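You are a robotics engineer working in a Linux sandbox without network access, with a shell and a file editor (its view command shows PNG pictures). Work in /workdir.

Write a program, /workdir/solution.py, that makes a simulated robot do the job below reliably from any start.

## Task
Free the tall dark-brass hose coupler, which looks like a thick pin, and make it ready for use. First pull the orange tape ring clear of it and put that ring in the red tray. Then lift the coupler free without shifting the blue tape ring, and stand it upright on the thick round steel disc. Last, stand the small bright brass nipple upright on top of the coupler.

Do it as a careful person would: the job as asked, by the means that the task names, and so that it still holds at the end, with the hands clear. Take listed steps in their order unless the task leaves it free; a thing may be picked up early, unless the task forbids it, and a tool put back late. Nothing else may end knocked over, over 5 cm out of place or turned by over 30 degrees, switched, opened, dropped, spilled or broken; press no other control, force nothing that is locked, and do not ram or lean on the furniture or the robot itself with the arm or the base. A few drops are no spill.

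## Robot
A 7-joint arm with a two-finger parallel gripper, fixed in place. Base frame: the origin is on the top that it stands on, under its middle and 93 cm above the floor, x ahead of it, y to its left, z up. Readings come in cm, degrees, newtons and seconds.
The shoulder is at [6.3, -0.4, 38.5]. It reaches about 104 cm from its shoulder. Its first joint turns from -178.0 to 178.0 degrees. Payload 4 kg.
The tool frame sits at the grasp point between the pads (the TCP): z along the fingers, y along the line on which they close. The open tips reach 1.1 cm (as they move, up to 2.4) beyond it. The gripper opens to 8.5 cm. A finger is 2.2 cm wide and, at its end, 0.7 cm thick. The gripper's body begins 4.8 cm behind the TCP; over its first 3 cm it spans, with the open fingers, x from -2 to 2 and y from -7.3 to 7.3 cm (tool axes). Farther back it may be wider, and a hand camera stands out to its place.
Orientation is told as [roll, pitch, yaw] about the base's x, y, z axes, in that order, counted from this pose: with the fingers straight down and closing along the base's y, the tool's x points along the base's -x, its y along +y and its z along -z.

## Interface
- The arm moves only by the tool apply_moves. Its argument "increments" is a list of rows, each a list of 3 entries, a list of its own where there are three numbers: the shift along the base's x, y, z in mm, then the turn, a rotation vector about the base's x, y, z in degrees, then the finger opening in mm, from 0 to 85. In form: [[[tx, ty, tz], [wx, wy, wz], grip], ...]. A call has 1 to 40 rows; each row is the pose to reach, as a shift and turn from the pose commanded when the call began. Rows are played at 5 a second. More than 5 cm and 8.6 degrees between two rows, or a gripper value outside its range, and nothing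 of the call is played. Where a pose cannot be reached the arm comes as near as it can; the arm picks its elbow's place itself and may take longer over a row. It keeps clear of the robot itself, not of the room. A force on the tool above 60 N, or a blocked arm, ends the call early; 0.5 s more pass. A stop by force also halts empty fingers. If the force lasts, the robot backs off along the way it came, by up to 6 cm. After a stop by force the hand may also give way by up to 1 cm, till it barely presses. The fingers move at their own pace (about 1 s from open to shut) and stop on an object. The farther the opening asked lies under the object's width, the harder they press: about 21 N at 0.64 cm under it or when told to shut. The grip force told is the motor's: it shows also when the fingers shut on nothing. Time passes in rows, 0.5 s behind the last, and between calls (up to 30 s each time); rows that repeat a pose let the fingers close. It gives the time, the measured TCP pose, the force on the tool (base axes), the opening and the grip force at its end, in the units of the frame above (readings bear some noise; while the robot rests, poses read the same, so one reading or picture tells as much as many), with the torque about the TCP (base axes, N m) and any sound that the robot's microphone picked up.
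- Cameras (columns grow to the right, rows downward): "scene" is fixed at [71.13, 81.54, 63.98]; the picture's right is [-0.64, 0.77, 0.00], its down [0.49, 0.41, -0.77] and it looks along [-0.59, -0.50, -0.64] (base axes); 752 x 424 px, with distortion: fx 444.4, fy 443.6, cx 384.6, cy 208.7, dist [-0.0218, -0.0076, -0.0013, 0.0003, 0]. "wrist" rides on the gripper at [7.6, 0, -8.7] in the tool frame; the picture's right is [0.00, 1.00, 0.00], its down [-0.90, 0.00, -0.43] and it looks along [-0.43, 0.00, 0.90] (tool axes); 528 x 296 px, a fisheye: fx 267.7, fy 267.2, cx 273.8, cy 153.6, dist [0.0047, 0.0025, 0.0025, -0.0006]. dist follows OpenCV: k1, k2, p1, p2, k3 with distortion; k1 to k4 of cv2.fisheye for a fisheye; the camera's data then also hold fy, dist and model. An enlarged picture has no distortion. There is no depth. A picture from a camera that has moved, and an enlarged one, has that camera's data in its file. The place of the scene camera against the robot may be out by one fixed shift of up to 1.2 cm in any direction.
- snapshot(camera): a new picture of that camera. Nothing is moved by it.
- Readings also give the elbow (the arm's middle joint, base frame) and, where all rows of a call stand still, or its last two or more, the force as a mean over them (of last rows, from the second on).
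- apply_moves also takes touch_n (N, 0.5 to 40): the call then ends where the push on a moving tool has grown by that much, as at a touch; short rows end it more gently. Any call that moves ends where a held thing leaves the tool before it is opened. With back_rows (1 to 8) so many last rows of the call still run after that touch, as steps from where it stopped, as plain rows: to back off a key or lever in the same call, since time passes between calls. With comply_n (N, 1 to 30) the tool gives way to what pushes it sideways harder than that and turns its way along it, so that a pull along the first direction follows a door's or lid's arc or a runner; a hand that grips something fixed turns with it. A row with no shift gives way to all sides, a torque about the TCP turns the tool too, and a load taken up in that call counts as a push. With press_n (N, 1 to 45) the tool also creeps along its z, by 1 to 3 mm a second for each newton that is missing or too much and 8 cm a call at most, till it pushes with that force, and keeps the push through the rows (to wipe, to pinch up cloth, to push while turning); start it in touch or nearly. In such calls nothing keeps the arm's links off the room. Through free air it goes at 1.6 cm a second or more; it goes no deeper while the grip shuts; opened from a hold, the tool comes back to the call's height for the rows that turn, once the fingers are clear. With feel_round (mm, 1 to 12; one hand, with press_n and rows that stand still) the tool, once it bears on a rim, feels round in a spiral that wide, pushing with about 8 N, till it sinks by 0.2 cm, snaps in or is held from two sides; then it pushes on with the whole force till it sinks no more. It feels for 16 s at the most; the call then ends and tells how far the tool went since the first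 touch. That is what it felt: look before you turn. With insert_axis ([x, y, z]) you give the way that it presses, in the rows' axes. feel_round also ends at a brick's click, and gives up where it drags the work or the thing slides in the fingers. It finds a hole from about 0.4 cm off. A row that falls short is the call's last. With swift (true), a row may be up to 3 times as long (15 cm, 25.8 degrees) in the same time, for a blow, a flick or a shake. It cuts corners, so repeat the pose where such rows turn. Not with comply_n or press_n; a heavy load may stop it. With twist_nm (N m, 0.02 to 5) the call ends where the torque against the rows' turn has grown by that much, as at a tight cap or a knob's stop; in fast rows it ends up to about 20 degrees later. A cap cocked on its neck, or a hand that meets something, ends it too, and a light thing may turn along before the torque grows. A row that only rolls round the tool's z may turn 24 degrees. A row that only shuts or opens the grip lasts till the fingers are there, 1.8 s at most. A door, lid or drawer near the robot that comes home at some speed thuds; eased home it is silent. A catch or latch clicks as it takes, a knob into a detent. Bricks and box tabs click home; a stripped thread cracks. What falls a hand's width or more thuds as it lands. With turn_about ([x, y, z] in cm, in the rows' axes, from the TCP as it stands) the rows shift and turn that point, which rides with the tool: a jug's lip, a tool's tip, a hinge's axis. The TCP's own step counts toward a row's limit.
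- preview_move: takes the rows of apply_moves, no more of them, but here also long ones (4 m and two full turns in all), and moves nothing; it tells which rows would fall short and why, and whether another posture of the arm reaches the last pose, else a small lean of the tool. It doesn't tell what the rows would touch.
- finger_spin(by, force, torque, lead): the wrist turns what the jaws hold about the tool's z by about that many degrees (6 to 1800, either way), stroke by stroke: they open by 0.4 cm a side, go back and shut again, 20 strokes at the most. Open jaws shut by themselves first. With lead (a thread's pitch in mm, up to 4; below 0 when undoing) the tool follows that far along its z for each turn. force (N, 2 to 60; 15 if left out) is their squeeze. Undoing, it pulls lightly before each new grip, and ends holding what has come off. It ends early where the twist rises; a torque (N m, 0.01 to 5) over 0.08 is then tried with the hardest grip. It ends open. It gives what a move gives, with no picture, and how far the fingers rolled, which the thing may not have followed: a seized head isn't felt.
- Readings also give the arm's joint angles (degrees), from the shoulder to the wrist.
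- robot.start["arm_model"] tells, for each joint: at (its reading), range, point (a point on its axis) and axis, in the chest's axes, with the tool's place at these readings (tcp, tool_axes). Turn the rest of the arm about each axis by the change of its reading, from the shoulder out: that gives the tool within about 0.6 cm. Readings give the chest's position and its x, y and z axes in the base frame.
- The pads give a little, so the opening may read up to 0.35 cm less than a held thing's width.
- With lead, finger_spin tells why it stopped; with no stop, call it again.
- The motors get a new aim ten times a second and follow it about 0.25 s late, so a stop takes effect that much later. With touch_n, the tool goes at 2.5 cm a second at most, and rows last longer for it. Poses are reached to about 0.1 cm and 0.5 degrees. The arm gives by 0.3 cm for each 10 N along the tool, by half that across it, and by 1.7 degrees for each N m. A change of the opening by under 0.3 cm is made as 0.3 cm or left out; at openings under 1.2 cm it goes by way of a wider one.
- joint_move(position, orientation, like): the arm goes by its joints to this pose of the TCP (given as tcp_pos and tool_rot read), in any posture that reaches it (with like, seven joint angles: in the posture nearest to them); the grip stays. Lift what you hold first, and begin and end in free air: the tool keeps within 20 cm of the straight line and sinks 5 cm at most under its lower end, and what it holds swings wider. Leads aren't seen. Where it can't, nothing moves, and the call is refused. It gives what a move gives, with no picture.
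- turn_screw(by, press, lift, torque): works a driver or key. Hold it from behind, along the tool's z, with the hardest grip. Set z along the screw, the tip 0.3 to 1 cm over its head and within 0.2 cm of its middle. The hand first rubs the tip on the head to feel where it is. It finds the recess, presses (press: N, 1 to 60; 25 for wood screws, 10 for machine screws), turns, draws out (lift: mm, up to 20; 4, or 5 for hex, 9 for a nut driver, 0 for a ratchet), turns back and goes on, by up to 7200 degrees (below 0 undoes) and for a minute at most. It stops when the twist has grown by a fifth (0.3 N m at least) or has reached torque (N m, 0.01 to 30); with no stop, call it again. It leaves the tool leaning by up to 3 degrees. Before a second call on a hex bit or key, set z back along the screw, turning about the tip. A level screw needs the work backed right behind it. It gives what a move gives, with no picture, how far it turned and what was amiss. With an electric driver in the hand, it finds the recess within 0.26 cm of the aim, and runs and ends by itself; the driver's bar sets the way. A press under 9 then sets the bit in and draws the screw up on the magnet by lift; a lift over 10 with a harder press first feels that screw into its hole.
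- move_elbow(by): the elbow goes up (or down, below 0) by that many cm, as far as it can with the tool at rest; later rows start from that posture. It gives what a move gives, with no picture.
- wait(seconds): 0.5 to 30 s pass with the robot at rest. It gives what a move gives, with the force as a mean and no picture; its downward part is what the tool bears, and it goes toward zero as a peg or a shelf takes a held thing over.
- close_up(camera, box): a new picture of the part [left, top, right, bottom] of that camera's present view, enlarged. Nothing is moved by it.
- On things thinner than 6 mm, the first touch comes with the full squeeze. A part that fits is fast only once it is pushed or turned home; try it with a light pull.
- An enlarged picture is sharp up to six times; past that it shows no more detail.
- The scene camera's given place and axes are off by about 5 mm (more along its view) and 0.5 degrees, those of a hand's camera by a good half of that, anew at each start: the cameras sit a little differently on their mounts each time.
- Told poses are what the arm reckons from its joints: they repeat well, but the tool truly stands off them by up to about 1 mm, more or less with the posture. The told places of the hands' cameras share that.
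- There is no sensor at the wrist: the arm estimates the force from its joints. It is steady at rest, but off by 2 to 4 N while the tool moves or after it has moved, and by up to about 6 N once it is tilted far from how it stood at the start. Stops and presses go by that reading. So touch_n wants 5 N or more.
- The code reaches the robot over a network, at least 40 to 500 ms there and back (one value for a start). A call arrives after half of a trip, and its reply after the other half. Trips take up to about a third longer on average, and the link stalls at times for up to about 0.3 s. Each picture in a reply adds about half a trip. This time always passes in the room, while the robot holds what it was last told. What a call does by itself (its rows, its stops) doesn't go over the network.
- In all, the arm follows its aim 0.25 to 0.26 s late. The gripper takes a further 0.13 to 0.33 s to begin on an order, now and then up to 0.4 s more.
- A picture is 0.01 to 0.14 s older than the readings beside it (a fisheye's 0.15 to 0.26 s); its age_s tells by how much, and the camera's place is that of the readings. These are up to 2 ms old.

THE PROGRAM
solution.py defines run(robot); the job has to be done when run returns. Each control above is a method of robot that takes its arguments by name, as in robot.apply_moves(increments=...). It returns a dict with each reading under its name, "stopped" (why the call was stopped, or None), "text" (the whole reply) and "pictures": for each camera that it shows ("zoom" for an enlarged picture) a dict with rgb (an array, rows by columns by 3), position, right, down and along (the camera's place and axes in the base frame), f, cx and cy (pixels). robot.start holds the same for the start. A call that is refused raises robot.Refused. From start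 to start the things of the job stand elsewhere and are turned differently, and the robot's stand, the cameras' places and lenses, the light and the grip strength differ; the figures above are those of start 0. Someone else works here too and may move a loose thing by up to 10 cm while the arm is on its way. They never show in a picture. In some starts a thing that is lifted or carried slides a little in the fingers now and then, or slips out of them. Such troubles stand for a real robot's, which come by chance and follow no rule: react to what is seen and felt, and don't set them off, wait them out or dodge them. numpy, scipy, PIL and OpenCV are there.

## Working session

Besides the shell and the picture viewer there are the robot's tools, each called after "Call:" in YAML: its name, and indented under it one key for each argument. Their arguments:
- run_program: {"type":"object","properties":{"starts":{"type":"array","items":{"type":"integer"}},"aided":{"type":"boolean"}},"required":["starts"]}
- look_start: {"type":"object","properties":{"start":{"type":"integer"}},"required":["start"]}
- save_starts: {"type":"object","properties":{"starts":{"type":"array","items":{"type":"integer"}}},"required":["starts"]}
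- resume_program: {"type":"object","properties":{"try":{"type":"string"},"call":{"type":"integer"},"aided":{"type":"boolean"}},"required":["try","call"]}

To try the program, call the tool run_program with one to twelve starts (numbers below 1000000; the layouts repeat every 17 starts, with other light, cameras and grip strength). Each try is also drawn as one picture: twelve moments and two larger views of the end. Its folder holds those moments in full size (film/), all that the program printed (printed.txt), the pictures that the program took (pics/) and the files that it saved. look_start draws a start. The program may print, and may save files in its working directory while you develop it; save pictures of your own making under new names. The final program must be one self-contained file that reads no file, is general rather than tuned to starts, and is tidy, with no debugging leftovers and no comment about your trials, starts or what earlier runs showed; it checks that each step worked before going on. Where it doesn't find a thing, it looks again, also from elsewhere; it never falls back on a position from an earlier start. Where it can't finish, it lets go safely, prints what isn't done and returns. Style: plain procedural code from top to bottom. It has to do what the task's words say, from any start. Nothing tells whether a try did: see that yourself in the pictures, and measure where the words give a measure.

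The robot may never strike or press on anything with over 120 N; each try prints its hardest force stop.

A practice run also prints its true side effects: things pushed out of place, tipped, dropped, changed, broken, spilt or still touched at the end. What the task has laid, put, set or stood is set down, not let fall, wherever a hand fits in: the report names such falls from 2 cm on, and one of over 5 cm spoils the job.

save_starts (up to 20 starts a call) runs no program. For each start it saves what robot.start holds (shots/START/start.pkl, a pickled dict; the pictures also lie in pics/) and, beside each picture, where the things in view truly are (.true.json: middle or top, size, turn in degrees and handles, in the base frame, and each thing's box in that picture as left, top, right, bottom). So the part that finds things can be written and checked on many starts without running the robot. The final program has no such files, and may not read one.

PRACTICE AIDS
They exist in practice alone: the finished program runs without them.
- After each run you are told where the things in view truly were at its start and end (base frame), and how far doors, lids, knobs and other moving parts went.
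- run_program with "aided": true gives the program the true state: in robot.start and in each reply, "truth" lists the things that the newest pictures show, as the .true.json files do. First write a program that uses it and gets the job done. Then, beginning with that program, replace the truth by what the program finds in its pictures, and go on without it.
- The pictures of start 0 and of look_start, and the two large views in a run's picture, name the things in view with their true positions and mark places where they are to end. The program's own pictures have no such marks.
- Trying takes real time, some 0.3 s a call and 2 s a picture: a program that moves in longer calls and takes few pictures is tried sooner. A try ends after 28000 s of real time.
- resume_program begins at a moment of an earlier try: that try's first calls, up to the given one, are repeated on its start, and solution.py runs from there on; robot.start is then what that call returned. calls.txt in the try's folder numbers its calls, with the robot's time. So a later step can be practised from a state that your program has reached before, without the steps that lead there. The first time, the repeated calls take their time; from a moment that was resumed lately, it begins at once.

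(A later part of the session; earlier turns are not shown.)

View /workdir/runs/008_start3/film.png

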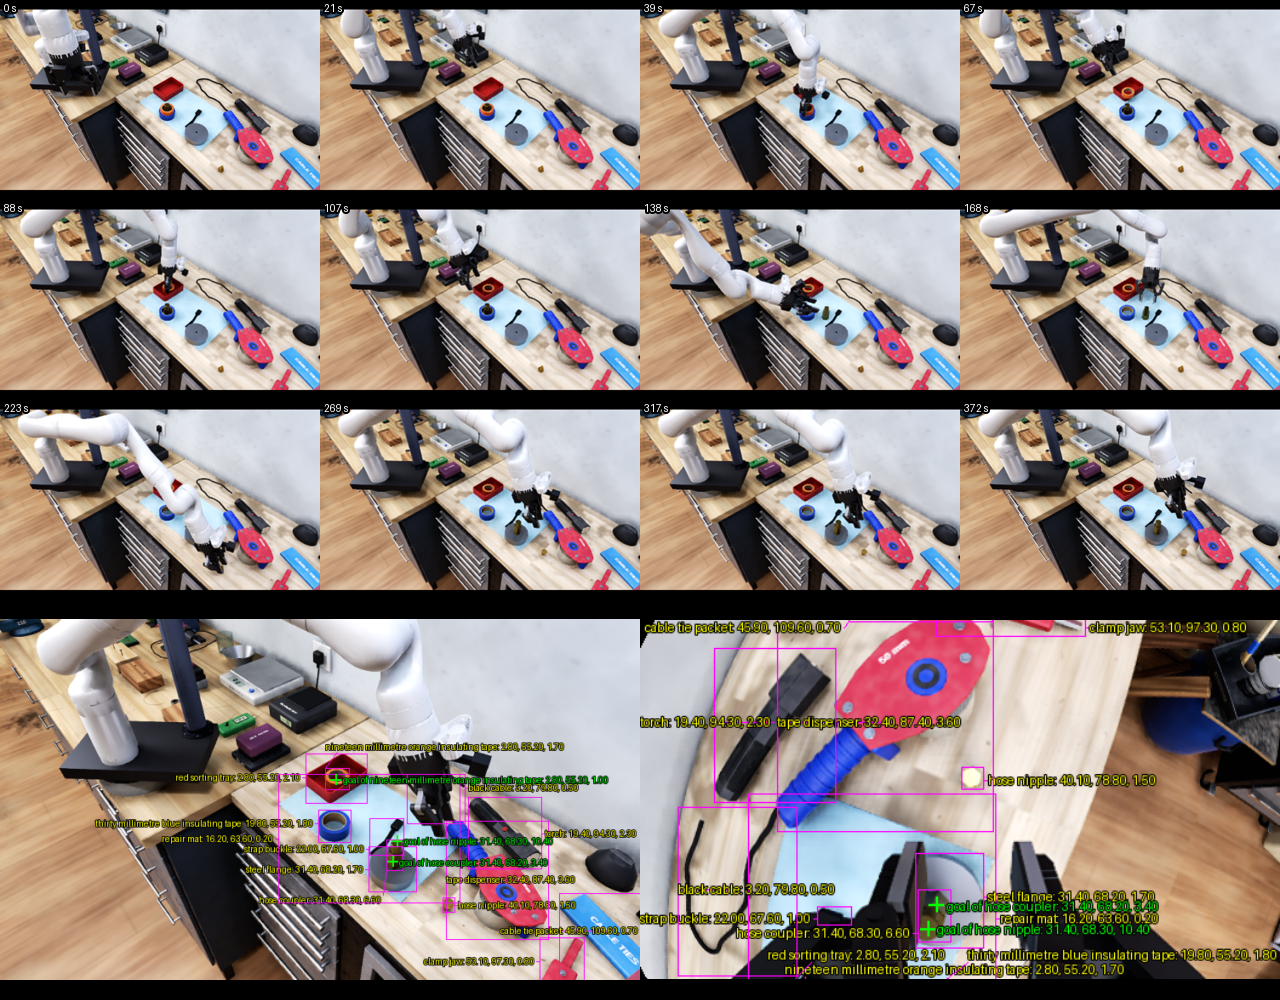

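```bash
cd /workdir && cat mk.sh && cat src/a_shapes.py src/b_vision.py
```

```text
#!/bin/bash
cd /workdir; cat src/a_shapes.py src/b_vision.py src/c_motion.py src/d_look.py src/e_plan.py src/f_job.py > core.py
if [ -n "$1" ]; then cat core.py "$@" > solution.py; else cp core.py solution.py; fi
"""Frees the hose coupler from its tape rings, stands it on the steel disc and tops it with the nipple.

Lengths are in cm and angles in degrees, in the base frame. The pose of a thing is (foot, axes): the middle
of its foot and a matrix whose last column is its own axis. A stance of the hand is [x, y, z, heading, lean]:
the fingers close along a level line and lean towards the heading, with the hand camera on the far side.
"""
from functools import lru_cache

import cv2
import numpy as np
from scipy.spatial.transform import Rotation

UP = np.array([0.0, 0.0, 1.0])
MAT = 0.3           # thickness of the mat on the bench
TRAY_FLOOR = 0.35
WRIST = 30.95       # from the middle of the wrist to the TCP
ARM = 70.5          # from the shoulder to the middle of the wrist, with the elbow still a little bent
HOVER = 5.0         # how far short of a grasp the hand stops to look
LOOK = 20.0         # height of the TCP for an overview
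CARRY = 4.3         # least height of a load on its way
CLUTTER = 8.3       # height up to which other things may stand on the bench
GUARD = 14          # push in newtons that ends a move near things
SURE = 0.45         # quality from which a fit counts
ATTEMPTS = 16

STEPS = (("ring", "tray"), ("coupler", "disc"), ("nipple", "coupler"))
TOLERANCES = {"ring": (4.0, 2.2, 1.0), "coupler": (2.0, 2.0, 1.0), "nipple": (0.5, 0.5, 1.0)}
LEANS = {"ring": 0, "coupler": 35, "nipple": 35}
SUPPORTS = {"ring": ("blue ring", "disc"), "coupler": ("blue ring", "disc"), "nipple": ("blue ring", "disc", "coupler"),
            "blue ring": (), "tray": (), "disc": ()}
FALLS = {"ring": (20, 45), "coupler": (30, 65, 90), "nipple": (90, 105)}
SPINS = {"ring": ([0], [0]), "blue ring": ([0], [0]), "disc": ([0], [0]), "tray": (range(-6, 7, 3), range(0, 180, 10)),
         "coupler": (range(-30, 30, 10), (0, 20, 40)), "nipple": (range(-30, 30, 10), (0, 20, 40))}


def grip(tilts, width, opening, above=0.0, beside=0.0, ends=False, bias=0.0):
    """A way to hold a thing: the pads end this far above its foot, and its axis lies beside their middle."""
    return dict(tilts=tilts, width=width, opening=opening, above=above, beside=beside, ends=ends, bias=bias)


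GRIPS = {
    "ring": [grip((0, 100), 6.4, 8.5, above=0.45),
             grip((0, 100), 0.9, 2.6, above=0.45, beside=2.72, bias=4),
             grip((0, 100), 0.9, 2.6, above=0.45, beside=-2.72, bias=4)],
    "coupler": [grip((0, 50), 2.4, 4.6, above=5.2), grip((50, 130), 3.0, 5.2, above=2.6),
                grip((75, 115), 7.0, 8.5, ends=True, bias=2)],
    "nipple": [grip((0, 130), 1.4, 3.4, above=1.08), grip((75, 115), 3.0, 5.0, ends=True, bias=2)],
}


# ---------------------------------------------------------------- shapes

def part(sides, profile, bore=0.0, core=(0.0, 0.0), at=(0.0, 0.0)):
    """A prism or round body: profile lists (height, radius across flats), core stretches it to an oblong."""
    return sides, tuple(profile), bore, core, at


def block(x, y, z):
    core = ((x[1] - x[0]) / 2 - 0.1, (y[1] - y[0]) / 2 - 0.1)
    return part(4, [(z[0], 0.1), (z[1], 0.1)], core=core, at=(sum(x) / 2, sum(y) / 2))


SHAPES = {
    "ring": (part(24, [(0, 3.18), (1.9, 3.18)], bore=2.27),),
    "blue ring": (part(24, [(0, 3.78), (3.0, 3.78)], bore=2.72),),
    "tray": (part(24, [(0, 0.7), (0.35, 0.7)], core=(6.0, 4.0)),
             part(24, [(0, 1.0), (3.5, 1.0)], bore=0.7, core=(6.0, 4.0))),
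    "disc": (part(32, [(0, 4.98), (2.8, 4.98)], bore=0.39),),
    "coupler": (part(6, [(0, 1.4), (4.9, 1.4), (5.0, 1.31)]),
                part(24, [(5.0, 1.19), (6.9, 1.19), (7.0, 1.1)])),
    "nipple": (part(6, [(0, 1.0), (0.8, 1.0), (0.9, 0.92)]),
               part(24, [(0.9, 0.68), (1.6, 0.68), (1.8, 0.49), (2.2, 0.64), (3.0, 0.39)])),
}


def height(name):
    return SHAPES[name][-1][1][-1][0]


def radius(name):
    return max(profile[0][1] + core[0] for _, profile, _, core, _ in SHAPES[name])


def size(name):
    return np.hypot(radius(name), height(name) / 2)


def tip(width):
    """How far the fingertips reach beyond the TCP at this opening."""
    return np.sqrt(5.75 ** 2 - (width / 2 - 0.55) ** 2) - 3.3


def pads(width):
    w, t = width / 2, tip(width)
    return tuple(block((-1.1, 1.1), y, (t - 3.75, t)) for y in ((w, w + 0.67), (-w - 0.67, -w)))


def hand_shape(width):
    w, t = width / 2, tip(width)
    parts = [block((-2.0, 2.0), (-max(6.4, w + 3.05), max(6.4, w + 3.05)), (-8.5, -4.8)),
             part(12, [(-36.0, 4.8), (-24.0, 4.8), (-22.0, 3.8), (-8.0, 3.8)]),
             block((-5.4, -3.0), (-2.0, 2.0), (-12.5, -8.0)),
             block((3.0, 9.6), (-1.6, 1.6), (-13.0, -8.9)),
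             block((3.0, 8.0), (-4.6, 4.6), (-17.5, -13.0))]
    for side in (1, -1):
        parts.append(block((-0.8, 0.8), sorted((side * (w + 0.6), side * (w + 1.4))), (t - 3.9, t - 0.5)))
        parts.append(block((-1.95, 1.95), sorted((side * w, side * (w + 3.05))), (-4.9, t - 3.9)))
    return pads(width) + tuple(parts)


def distance(shape, points):
    """Distance of points (in the shape's own frame) from the shape, below 0 inside it."""
    nearest = np.full(points.shape[:-1], np.inf)
    for sides, profile, bore, core, at in shape:
        x, y = np.abs(points[..., 0] - at[0]) - core[0], np.abs(points[..., 1] - at[1]) - core[1]
        if sides == 4:
            out = np.maximum(x, y)
        elif sides == 6:
            out = np.maximum(x, 0.5 * x + 0.866 * y)
        else:
            out = np.hypot(np.maximum(x, 0), np.maximum(y, 0)) + np.minimum(np.maximum(x, y), 0)
        levels, radii = np.array(profile).T
        z = points[..., 2]
        across = out - np.interp(z, levels, radii)
        if bore:
            across = np.maximum(across, bore - out)
        along = np.maximum(levels[0] - z, z - levels[-1])
        outside = np.hypot(np.maximum(across, 0), np.maximum(along, 0))
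        nearest = np.minimum(nearest, outside + np.minimum(np.maximum(across, along), 0))
    return nearest


@lru_cache(None)
def mesh(shape, step):
    """Samples a shape: its corners, rows of (point, normal) on its outer faces, and rows of
    (point, tangent, normal, normal) on its edges."""
    corners, faces, edges = [], [], []
    for sides, profile, bore, core, at in shape:
        angle = np.arange(sides) * 2 * np.pi / sides
        outward = np.column_stack([np.cos(angle), np.sin(angle)])
        between = np.column_stack([np.cos(angle + np.pi / sides), np.sin(angle + np.pi / sides)])
        loop = [(profile[0][0], bore), *profile, (profile[-1][0], bore), (profile[0][0], bore)]
        rims = [np.column_stack([at + np.sign(between) * core + between * r / np.cos(np.pi / sides), [z] * sides])
                for z, r in loop]
        normals = [np.column_stack([outward * rise, [-widening] * sides]) / np.hypot(rise, widening)
                   for rise, widening in np.diff(loop, axis=0)]
        corners += rims[1:-2]
        for j in range(len(normals) - (not bore)):
            low, high = rims[j], rims[j + 1]
            for k in range(sides):
                dither = (0.5 + k * 0.618) % 1
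                lines = [(low[k], high[k], normals[j][k], normals[j][(k + 1) % sides])]
                if bore or j:
                    lines.append((low[k - 1], low[k], normals[j][k], normals[j - 1][k]))
                for a, b, n, m in lines:
                    count = int(np.linalg.norm(b - a) / step + dither) if n @ m < 0.999 else 0
                    edges += [(a + (b - a) * (i + 0.5) / count, (b - a) / np.linalg.norm(b - a), n, m)
                              for i in range(count)]
                rows = int(np.linalg.norm(high[k] - low[k]) / step + dither) if j < len(normals) - 1 else 0
                for u in (np.arange(rows) + 0.5) / max(rows, 1):
                    a, b = low[k - 1] + u * (high[k - 1] - low[k - 1]), low[k] + u * (high[k] - low[k])
                    count = int(np.linalg.norm(b - a) / step + (dither + 7.3 * u) % 1)
                    faces += [(a + (b - a) * (i + 0.5) / count, normals[j][k]) for i in range(count)]
    return np.vstack(corners), np.array(faces), np.array(edges)


def turn(vector):
    return Rotation.from_rotvec(np.asarray(vector, float), degrees=True).as_matrix()


def to_base(pose, points):
    return pose[0] + points @ pose[1].T


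def to_own(pose, points):
    return (points - pose[0]) @ pose[1]


def tilt(pose):
    return np.degrees(np.arccos(np.clip(pose[1][2, 2], -1, 1)))


def middle(name, pose):
    return to_base(pose, UP * height(name) / 2)


def corners(name, pose):
    return to_base(pose, mesh(SHAPES[name], 1.0)[0])


def turned(name, pose, vector):
    """The pose after a turn about the thing's middle."""
    axes = turn(vector) @ pose[1]
    return middle(name, pose) - axes[:, 2] * height(name) / 2, axes


def resting(name, axes, spot):
    """The pose with the thing's middle over the spot and its lowest point level with it."""
    pose = np.zeros(3), axes
    return spot - (*middle(name, pose)[:2], corners(name, pose)[:, 2].min()), axes


def direction(heading):
    return np.array([np.cos(np.radians(heading)), np.sin(np.radians(heading)), 0.0])


def bearing(vector):
    return np.degrees(np.arctan2(vector[1], vector[0]))


def wrap(angle):
    return (angle + 180) % 360 - 180


def grid(reach, step, axes=np.eye(3)[:2]):
    """Shifts along the given axes, in even steps, that fill a disc or a ball."""
    line = np.arange(-round(reach / step), round(reach / step) + 1) * step
    shifts = np.stack(np.meshgrid(*[line] * len(axes)), axis=-1).reshape(-1, len(axes))
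    return shifts[np.linalg.norm(shifts, axis=1) <= reach + 1e-6] @ axes


# ---------------------------------------------------------------- fitting shapes to pictures

def project(pic, points):
    """Pixel (column, row) of points in the base frame."""
    c = (points - pic["position"]) @ np.column_stack([pic["right"], pic["down"], pic["along"]])
    x, y = c[..., 0] / np.maximum(c[..., 2], 0.01), c[..., 1] / np.maximum(c[..., 2], 0.01)
    if pic.get("model") == "fisheye":
        r = np.hypot(x, y) + 1e-9
        a = np.arctan(r)
        scale = a * np.polyval([*pic["dist"][::-1], 1], a * a) / r
        x, y = x * scale, y * scale
    elif pic.get("model") == "radial":
        k1, k2, p1, p2, k3 = pic["dist"]
        r2 = np.minimum(x * x + y * y, 1.5)
        scale = np.polyval([k3, k2, k1, 1], r2)
        x, y = (x * scale + 2 * p1 * x * y + p2 * (r2 + 2 * x * x),
                y * scale + 2 * p2 * x * y + p1 * (r2 + 2 * y * y))
    return np.stack([pic["cx"] + pic["f"] * x, pic["cy"] + pic.get("fy", pic["f"]) * y], axis=-1)


def in_view(pic, pixels):
    return np.all((pixels > 2) & (pixels < np.array(pic["rgb"].shape[1::-1]) - 3), axis=-1)


def read(image, pixels):
    """Values of an image at the pixels, 0 outside of it."""
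    padded = np.clip(np.rint(pixels), -1, image.shape[1::-1]).astype(int)
    inside = np.all((padded >= 0) & (padded < image.shape[1::-1]), axis=-1)
    return image[padded[..., 1] * inside, padded[..., 0] * inside] * inside


def pixels_per_cm(pic, point):
    return pic["f"] / np.linalg.norm(point - pic["position"])


def colour_mask(pic, name):
    if name not in pic["cache"]:
        smooth = cv2.GaussianBlur(pic["rgb"].astype(np.float32) / 255, (0, 0), 0.7)
        hue, sat, val = cv2.split(cv2.cvtColor(smooth, cv2.COLOR_RGB2HSV))
        mat = (hue > 170) & (hue < 220) & (sat > 0.08) & (sat < 0.55) & (val > 0.45)
        glint = (hue > 45) & (hue < 90) & (sat > 0.18)
        pic["cache"].update({
            "ring": (hue > 8) & (hue < 33) & ((sat > 0.5) & (val > 0.7) | (sat > 0.68) & (val > 0.25)),
            "blue ring": (hue > 212) & (hue < 250) & (sat > 0.5) & (val > 0.2),
            "tray": ((hue > 338) | (hue < 12)) & (sat > 0.5) & (val > 0.1),
            "disc": (sat < 0.36) & (val > 0.2) & ((hue > 205) | (sat < 0.12)),
            "coupler": (hue > 22) & (hue < 100) & (sat > 0.36) | glint | (val < 0.33),
            "nipple": (hue > 26) & (hue < 66) & (sat > 0.4) | glint,
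            "pads": (val < 0.55) & (sat < 0.4) | (val < 0.15),
            "mat": mat,
            "bare": mat | (hue > 10) & (hue < 50) & (sat < 0.62) & (val > 0.4) | (sat < 0.12) & (val > 0.8)})
    return pic["cache"][name]


def gradients(pic):
    """Products of the colour gradients: xx, yy, xy."""
    if "gradients" not in pic["cache"]:
        smooth = cv2.GaussianBlur(np.sqrt(pic["rgb"].astype(np.float32) + 8), (0, 0), 0.9)
        gx, gy = cv2.Sobel(smooth, -1, 1, 0) / 8, cv2.Sobel(smooth, -1, 0, 1) / 8
        pic["cache"]["gradients"] = np.dstack([(gx * gx).sum(2), (gy * gy).sum(2), (gx * gy).sum(2)])
    return pic["cache"]["gradients"]


def edge_field(pic, blur):
    """Per pixel, the doubled direction of the edge nearby as a complex number, of length 1 at a clear edge."""
    blur = round(max(blur, 0.7), 1)
    if blur not in pic["cache"]:
        products = gradients(pic)
        unit = products / (products[..., 0] + products[..., 1] + 0.05)[..., None]
        xx, yy, xy = cv2.split(cv2.GaussianBlur(unit, (0, 0), blur))
        pic["cache"][blur] = (xx - yy + 2j * xy) / (xx + yy + 0.5 / (1 + blur)) * (1 + 0.5 / (1 + blur))
    return pic["cache"][blur]


def visible(pic, shape, pose, others):
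    """The edge points, their tangents and the face points of a shape that the camera can see."""
    extent = max(np.hypot(*core) + profile[0][1] + profile[-1][0] / 4 for _, profile, _, core, _ in shape)
    faces, edges = mesh(shape, extent / 8)[1], mesh(shape, extent / 12)[2]
    eye = to_own(pose, pic["position"])
    first, second = (np.sum((eye - edges[:, 0]) * edges[:, i], axis=1) > 0 for i in (2, 3))
    sharp = np.sum(edges[:, 2] * edges[:, 3], axis=1) < 0.85
    edges = edges[(first != second) | first & sharp]
    faces = faces[np.sum((eye - faces[:, 0]) * faces[:, 1], axis=1) > 0.3 * np.linalg.norm(eye)]
    points = np.vstack([edges[:, 0] + 0.015 * (edges[:, 2] + edges[:, 3]), faces[:, 0] + 0.03 * faces[:, 1]])
    rays = (eye - points) / np.linalg.norm(eye - points, axis=1)[:, None]
    steps = np.geomspace(0.12, np.clip(np.linalg.norm(eye - points, axis=1).min() - 3, 1, 14), 24)
    path = points[:, None] + rays[:, None] * steps[:, None]
    seen = distance(shape, path).min(axis=1) > -0.005
    for other, place in others:
        seen &= np.all(distance(other, to_own(place, to_base(pose, path))) > 0.03 * (1 + steps), axis=1)
    edges, faces = edges[seen[:len(edges)]], faces[seen[len(edges):]]
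    return to_base(pose, edges[:, 0]), edges[:, 1] @ pose[1].T, to_base(pose, faces[:, 0]), seen.mean()


def edge_normals(pic, points, tangents):
    """Unit normals of the edges in the picture, and how long each bit of edge appears there."""
    along = project(pic, points + 0.01 * tangents) - project(pic, points)
    length = np.linalg.norm(along, axis=1) + 1e-9
    return along[:, ::-1] * (1, -1) / length[:, None], length / length.max()


def match(pic, name, shape, pose, others, blur, shifts=np.zeros((1, 3))):
    """How well the colour and the edges on all sides bear out the pose, from 0 to 1, for each of the shifts."""
    points, tangents, faces, share = visible(pic, shape, pose, others)
    if len(points) < 20 or len(faces) < 5:
        return np.zeros(len(shifts))
    (normals, length), pixels = edge_normals(pic, points, tangents), project(pic, points)
    outward = normals @ (1, -1j) * np.where(np.sum(normals * (pixels - pixels.mean(axis=0)), axis=1) < 0, -1, 1)
    sides = length[:, None] * (np.maximum((outward[:, None] * np.exp(np.arange(6) * np.pi / 3 * 1j)).real, 0) ** 4 + 0.01)
    pixels = project(pic, points + shifts[:, None])
    support = (read(edge_field(pic, blur * pixels_per_cm(pic, pose[0])), pixels) * outward ** 2).real
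    support = np.sort(support @ sides / np.maximum(in_view(pic, pixels) @ sides, 0.6 * sides.sum(axis=0)))
    pixels = project(pic, faces + shifts[:, None])
    colour = read(colour_mask(pic, name), pixels).sum(axis=1) / (in_view(pic, pixels).sum(axis=1) + 1)
    return support @ (0.3, 0.3, 0.1, 0.1, 0.1, 0.1) * np.minimum(colour / 0.5, 1) * min(share / 0.15, 1)


def refine(pic, name, shape, pose, others, spread, span):
    """Draws the shape's edges onto those in the picture. spread: how far shift and turn may be out, per axis."""
    pivot = UP * shape[-1][1][-1][0] / 2
    change = np.zeros(6)
    scale = pixels_per_cm(pic, pose[0])
    for reach in np.maximum(np.geomspace(span, 0.05, 4) * scale, 1.5):
        points, tangents = visible(pic, shape, pose, others)[:2]
        if len(points) < 20:
            break
        points, tangents = to_own(pose, points), tangents @ pose[1]
        offsets = np.linspace(-reach, reach, 2 * int(max(reach, 10)) + 1)
        for _ in range(3):
            at, centre = to_base(pose, points), to_base(pose, pivot)
            pixels, (normals, length) = project(pic, at), edge_normals(pic, at, tangents @ pose[1].T)
            probes = (pixels[:, None] + offsets[:, None] * normals[:, None]).astype(np.float32)
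            xx, yy, xy = cv2.split(cv2.remap(gradients(pic), probes, None, cv2.INTER_LINEAR))
            nx, ny = normals[:, :1], normals[:, 1:]
            across = np.sqrt(np.maximum(nx * nx * xx + ny * ny * yy + 2 * nx * ny * xy, 0))
            peak = (across > np.roll(across, 1, 1)) & (across >= np.roll(across, -1, 1)) & (across ** 2 > 0.8 * (xx + yy))
            peak[:, [0, -1]] = False
            merit = peak * across ** 2 / (across ** 2 + 0.1) * np.exp(-(offsets / reach) ** 2)
            miss, weight = offsets[merit.argmax(axis=1)], merit.max(axis=1) * length * in_view(pic, pixels)
            motions = [np.broadcast_to(e, at.shape) for e in np.eye(3)]
            motions += [np.cross(np.radians(e), at - centre) for e in np.eye(3)]
            slopes = np.column_stack([np.sum((project(pic, at + 0.01 * m) - pixels) * normals, axis=1) * 100
                                      for m in motions])
            prior = np.diag((0.6 * reach / np.asarray(spread)) ** 2)
            step = np.zeros(6)
            for _ in range(3):
                trust = weight / (1 + ((miss - slopes @ step) / (0.4 * reach)) ** 2)
                step = np.linalg.solve(slopes.T * trust @ slopes + prior, slopes.T * trust @ miss - prior @ change)
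            change += step
            axes = turn(step[3:]) @ pose[1]
            pose = centre + step[:3] - axes @ pivot, axes
    return pose, match(pic, name, shape, pose, others, 0.02)[0]
```

```bash
cd /workdir && cat src/c_motion.py src/d_look.py
```

```text
# ---------------------------------------------------------------- moving the hand

def tool_pose(stance):
    ahead, lean = direction(stance[3]), np.radians(stance[4])
    x, z = np.cos(lean) * ahead + np.sin(lean) * UP, np.sin(lean) * ahead - np.cos(lean) * UP
    return np.array(stance[:3], float), np.column_stack([x, np.cross(z, x), z])


def shifted(stance, shift):
    return stance + (*shift, 0, 0)


def backed_off(stance):
    return shifted(stance, -HOVER * tool_pose(stance)[1][:, 2])


def reachable(job, stance):
    wrist = to_base(tool_pose(stance), -WRIST * UP) - job["shoulder"]
    return 28 < np.linalg.norm(wrist) < ARM and abs(stance[3] - bearing(wrist)) < 168


def note(job, reading):
    """Takes in a reading: where the hand is, and where the thing in it is or was lost."""
    axes = Rotation.from_euler("xyz", reading["tool_rot"], degrees=True).as_matrix() * (-1, 1, -1)
    heading = job["stance"][3] + wrap(bearing(axes[:, 1]) + 90 - job["stance"][3])
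    job["stance"] = np.array([*reading["tcp_pos"], heading, np.degrees(np.arctan2(axes[2, 0], -axes[2, 2]))])
    job["tool"], job["width"] = (job["stance"][:3], axes), reading["grip_width"]
    if job["held"]:
        name, in_hand = job["held"]
        job["things"][name] = to_base(job["tool"], in_hand[0]), axes @ in_hand[1]
        if job["width"] < job["grip"] + 0.3 or "left the tool" in str(reading["stopped"]):
            job["held"] = None


def subdivide(start, stances, pace):
    path = [start]
    for stance in stances:
        change = stance - path[-1]
        count = int(np.ceil(max(np.linalg.norm(change[:3]) / pace, np.linalg.norm(change[3:]) / 7.5)))
        path += list(np.linspace(path[-1], stance, count + 1)[1:])
    return path[1:] + [stances[-1]]


def rows(job, stances):
    position, axes = job["tool"]
    return [[(10 * (p - position)).tolist(), Rotation.from_matrix(a @ axes.T).as_rotvec(degrees=True).tolist(),
             round(10 * job["grip"], 1)] for p, a in map(tool_pose, stances)]


def move(job, stances, touch=None, pace=3.0):
    """Goes through the stances. False where the hand was stopped, fell short or lost what it held."""
    path, held = subdivide(job["stance"], stances, pace), job["held"]
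    guard = {"touch_n": touch} if touch else {}
    for first in range(0, len(path), 22):
        reply = job["robot"].apply_moves(increments=rows(job, path[first:first + 22]), **guard)
        note(job, reply)
        if reply["stopped"] or held and not job["held"]:
            return False
    miss = stances[-1] - job["stance"]
    return np.linalg.norm(miss[:3]) < 0.4 and np.linalg.norm(miss[3:]) < 2.5


def set_grip(job, opening):
    job["grip"] = max(float(opening), 0.0)
    note(job, job["robot"].apply_moves(increments=[[[0, 0, 0], [0, 0, 0], round(10 * job["grip"], 1)]] * 4))


def arm_can_do(job, stances):
    path = [job["stance"]]
    for stance in stances:
        path += list(np.linspace(path[-1], stance, int(abs(stance[3] - path[-1][3]) / 80) + 2)[1:])
    return "short by" not in job["robot"].preview_move(increments=rows(job, path[1:]))["text"]


def surface(shape):
    outline, faces, _ = mesh(shape, 1.0)
    return np.vstack([outline, faces[:, 0]])


def hand_points(stance, width):
    points = to_base(tool_pose(stance), surface(hand_shape(round(width, 1))))
    return points[points[:, 2] < points[:, 2].min() + 15]


def gaps(job, points, left_out):
    """For each known thing, how near the points come to it."""
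    return np.array([distance(SHAPES[name], to_own(pose, points)).min(axis=-1)
                     for name, pose in job["things"].items() if name != left_out])


def in_clutter(job, points):
    """Which points may lie in something else: low, off the known things, and never seen before bare bench."""
    doubtful = points[..., 2] < CLUTTER
    for name, pose in job["things"].items():
        doubtful &= np.linalg.norm((points - middle(name, pose))[..., :2], axis=-1) > radius(name) + 1
    for pic in job["views"]:
        doubtful[doubtful] = ~read(colour_mask(pic, "bare"), project(pic, points[doubtful]))
    return doubtful


def safe_height(job, stance):
    """The height of the TCP from which upwards the hand and its load are clear of everything."""
    stance = shifted(stance, -stance[2] * UP)
    points, name = hand_points(stance, job["width"]), None
    floor, margin = (CARRY, 1.0) if job["held"] else (CLUTTER + 2, 2.5)
    if job["held"]:
        name, in_hand = job["held"]
        points = np.vstack([points, to_base(tool_pose(stance), to_base(in_hand, surface(SHAPES[name])))])
    levels = np.arange(floor, 16, 0.5) - points[:, 2].min()
    raised = points + levels[:, None, None] * UP
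    blocked = (gaps(job, raised, name) < margin).any(axis=0) | (in_clutter(job, raised).sum(axis=1) > 12)
    return max([levels[0], *(levels[blocked] + 0.5)])


def travel(job, target):
    """Goes up, across and down to the target. A load is carried no higher than it has to be."""
    change = target - job["stance"]
    spacing = 1.5 if job["held"] else 3.0
    path = np.linspace(job["stance"], target, int(max(np.hypot(*change[:2]) / spacing, np.hypot(*change[3:]) / 7)) + 2)
    needed = np.pad([safe_height(job, stance) for stance in path], 1, "edge")
    needed = np.max([needed[:-2], needed[1:-1], needed[2:]], axis=0)
    bound = [0, -1] if job["held"] else slice(None)
    needed[bound] = np.maximum(needed[bound], path[bound, 2])
    path[:, 2] = np.minimum(np.maximum.accumulate(needed), np.maximum.accumulate(needed[::-1])[::-1])
    if job["held"]:
        return move(job, [*path, target], GUARD)
    return move(job, list(path)) and move(job, [target], GUARD)


# ---------------------------------------------------------------- finding things

def camera_now(job, camera):
    """The camera's data for the pose that the hand has now."""
    view = dict(job["robot"].start["pictures"][camera])
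    if camera == "wrist":
        rotation = job["tool"][1] @ job["first tool"][1].T
        view.update({key: rotation @ view[key] for key in ("right", "down", "along")})
        view["position"] = to_base(job["tool"], to_own(job["first tool"], view["position"]))
    return view


def picture(job, camera, centre=None, reach=None):
    """A new picture: the whole view, or enlarged round a point. None where that point is out of view."""
    if centre is None:
        pic = job["robot"].snapshot(camera=camera)["pictures"][camera]
    else:
        view = camera_now(job, camera)
        pixel, half = project(view, centre), max(reach * pixels_per_cm(view, centre), 32)
        if not in_view(view, pixel):
            return None
        box = np.clip([pixel - half, pixel + half], 0, view["rgb"].shape[1::-1]).astype(int)
        pic = job["robot"].close_up(camera=camera, box=box.ravel().tolist())["pictures"]["zoom"]
    error = job["tool"][1] @ job["camera error"] if camera == "wrist" else 0
    return dict(pic, position=pic["position"] - error, cache={})


def calibrate(job):
    """Tells from the open pads how far the hand camera sits from its given place."""
    set_grip(job, 8.5)
    position, axes = job["tool"]
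    pic, shape, shifts = picture(job, "wrist", position, 5.8), pads(job["width"]), grid(1.0, 0.1, axes.T)
    best = shifts[match(pic, "pads", shape, job["tool"], [], 0.05, shifts).argmax()]
    pose, quality = refine(pic, "pads", shape, (position + best, axes), [], [0.5] * 3 + [0.01] * 3, 0.1)
    if quality > SURE:
        job["camera error"] = job["camera error"] + to_own(job["tool"], pose[0])
    return quality > SURE


def occluders(job, name):
    others = [(SHAPES[other], pose) for other, pose in job["things"].items() if other != name]
    return others + [(hand_shape(job["width"]), job["tool"])]


def best_fit(pic, name, poses, others, blur, shifts):
    scores = np.array([match(pic, name, SHAPES[name], pose, others, blur, shifts) for pose in poses])
    i, j = np.unravel_index(scores.argmax(), scores.shape)
    return (poses[i][0] + shifts[j], poses[i][1]), scores[i, j]


def fit(pic, name, pose, others, margin, rise, free):
    """Fits the thing within the margin of the pose. It may be out by rise in height, and where free, in tilt."""
    step = 0.07 + 0.02 * size(name)
    spins = [turned(name, pose, pose[1][:, 2] * spin) for spin in SPINS[name][0]]
    pose = best_fit(pic, name, spins, others, 0.8 * step, grid(margin, step))[0]
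    for angle in (8, 8, 4) if free else ():
        poses = [turned(name, pose, vector) for vector in grid(angle, angle, np.eye(3))]
        pose = best_fit(pic, name, poses, others, 0.8 * step, grid(3 * step, step, np.eye(3)))[0]
    slant = 6.0 if free else 0.01
    return refine(pic, name, SHAPES[name], pose, others, [0.5, 0.5, rise, slant, slant, 6.0], 2.5 * step)


def measure(job, camera, name, pose, margin):
    """The thing's pose near the one given, from an enlarged picture, and the quality of that fit."""
    pic = picture(job, camera, middle(name, pose), size(name) + margin + 0.3)
    others, rise, best = occluders(job, name), 0.3 if camera == "wrist" else 0.01, (pose, 0.0)
    if pic is not None and tilt(pose) < 8:
        best = fit(pic, name, (pose[0], turn(UP * bearing(pose[1][:, 0]))), others, margin, rise, False)
    if pic is not None and name in FALLS and best[1] < 0.6:
        tilted = fit(pic, name, pose, others, margin, rise, True)
        best = tilted if tilted[1] > best[1] + 0.12 else best
    (foot, axes), quality = best
    return (foot - UP * min(corners(name, (foot, axes))[:, 2].min(), 0), axes), quality


def blobs(job, pic, name, spots, count):
    """The spots where the picture has most of the thing's colour, with least of it round about."""
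    mask = colour_mask(pic, name).astype(np.uint8)
    for piece in hand_shape(job["width"])[2:]:
        outline = to_base(job["tool"], mesh((piece,), 10.0)[0])
        if np.min((outline - pic["position"]) @ pic["along"]) > 1:
            cv2.fillConvexPoly(mask, cv2.convexHull(project(pic, outline).astype(np.int32)), 0)
    spots = spots[in_view(pic, project(pic, spots))]
    total, pixels = cv2.integral(mask), project(pic, spots)
    half = 0.8 * size(name) * pic["f"] / np.linalg.norm(spots - pic["position"], axis=1)[:, None]
    sums = []
    for extent in (half, 2 * half):
        (x0, y0), (x1, y1) = (np.clip(pixels + sign * extent, 0, mask.shape[::-1]).astype(int).T for sign in (-1, 1))
        sums.append((total[y1, x1] - total[y0, x1] - total[y1, x0] + total[y0, x0]) / (2 * half[:, 0]) ** 2)
    merit, chosen = sums[0] / (1 + 2 * (sums[1] - sums[0])), []
    while len(chosen) < count and len(merit) and merit.max() > 0.07:
        chosen.append((spots[merit.argmax()], merit.max()))
        merit[np.linalg.norm(spots - chosen[-1][0], axis=1) < 1.2 * size(name)] = 0
    return chosen


def guesses(job, pic, name, fallen):
    """Likely poses of the thing in a whole picture, the best first: upright, or in the ways it can fall."""
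    known, step, lift = job["things"], size(name) / 9, UP * (radius(name) if fallen else height(name) / 2)
    feet = [known[name][0]] if name in known else [pose[0] for pose in known.values()]
    centre, reach = (np.mean(feet, axis=0), 35 if name in known else 55) if feet else (job["shoulder"], 110)
    levels = [MAT / 2] if name in known or name != "ring" else []
    levels += [MAT + height("blue ring")] if name == "ring" else []
    areas = [(np.array([*centre[:2], level]), reach, 5 if fallen else 40) for level in levels]
    areas += [(known[other][0] + UP * height(other), radius(other) + 2, 2) for other in SUPPORTS[name]
              if other in known and tilt(known[other]) < 10]
    if fallen:
        rests = [turn(UP * yaw) @ turn([slant, 0, 0]) for slant in FALLS[name] for yaw in range(0, 360, 20)]
    else:
        rests = [turn(UP * spin) for spin in SPINS[name][1]]
    others, found = occluders(job, name)[:-1], []
    for origin, reach, count in areas:
        for spot, merit in blobs(job, pic, name, origin + lift + grid(reach, 3 * step), count):
            poses = [resting(name, axes, spot - lift) for axes in rests]
            pose, score = best_fit(pic, name, poses, others, 0.8 * step, grid(0.8 * size(name), step))
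            if score > 0.14:
                found.append((score + merit / 2, pose))
    return [pose for _, pose in sorted(found, key=lambda item: -item[0])[:3]]


def accept(job, name, pose, quality):
    if quality > SURE:
        job["things"][name] = pose
    return quality > SURE


def search(job, camera, pic, name):
    """Searches a whole picture for the thing, and confirms a find in an enlarged one."""
    for fallen in (False, True) if name in FALLS else (False,):
        for guess in guesses(job, pic, name, fallen):
            if accept(job, name, *measure(job, camera, name, guess, 1.0)):
                return True
    return False


def track(job, name, margin=2.5):
    """Measures the thing with the hand camera near its last known place."""
    return accept(job, name, *measure(job, "wrist", name, job["things"][name], margin))


def look_at(job, point, swing=0):
    """Brings the hand camera over the point and keeps its picture."""
    heading = bearing(point - job["shoulder"]) + swing
    for lean in (25, 35, 45, 10, 55):
        setback = 6 + 30 * np.tan(np.radians(lean - 25))
        stance = np.array([*(point - setback * direction(heading))[:2], LOOK, heading, lean])
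        if reachable(job, stance) and np.linalg.norm((stance[:3] - job["shoulder"])[:2]) > 30:
            if not travel(job, stance):
                return False
            note(job, job["robot"].wait(seconds=0.5))
            job["views"].append(picture(job, "wrist"))
            return True
    return False


def spot_from_above(job, name, point, swing=0):
    if not look_at(job, point, swing):
        return False
    return name in job["things"] and track(job, name) or search(job, "wrist", job["views"][-1], name)


def find(job, name):
    """Finds the thing with the hand camera: where it was, where the scene camera shows it, or round about."""
    known = job["things"]
    for swing in (0, 50, -50):
        last = known.get(name)
        if last and spot_from_above(job, name, last[0], swing):
            return True
        if swing < 0:
            known.pop(name, None)
        if search(job, "scene", picture(job, "scene"), name) and spot_from_above(job, name, known[name][0], swing):
            return True
        known.pop(name, None)
        if last:
            known[name] = last
    view = camera_now(job, "scene")
    aim = view["position"] - view["along"] * view["position"][2] / view["along"][2]
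    outward = bearing(np.mean([pose[0] for pose in known.values()] or [aim], axis=0) - job["shoulder"])
    return any(spot_from_above(job, name, job["shoulder"] + reach * direction(outward + swing))
               for swing in (0, -22, 22) for reach in (52, 74))
```

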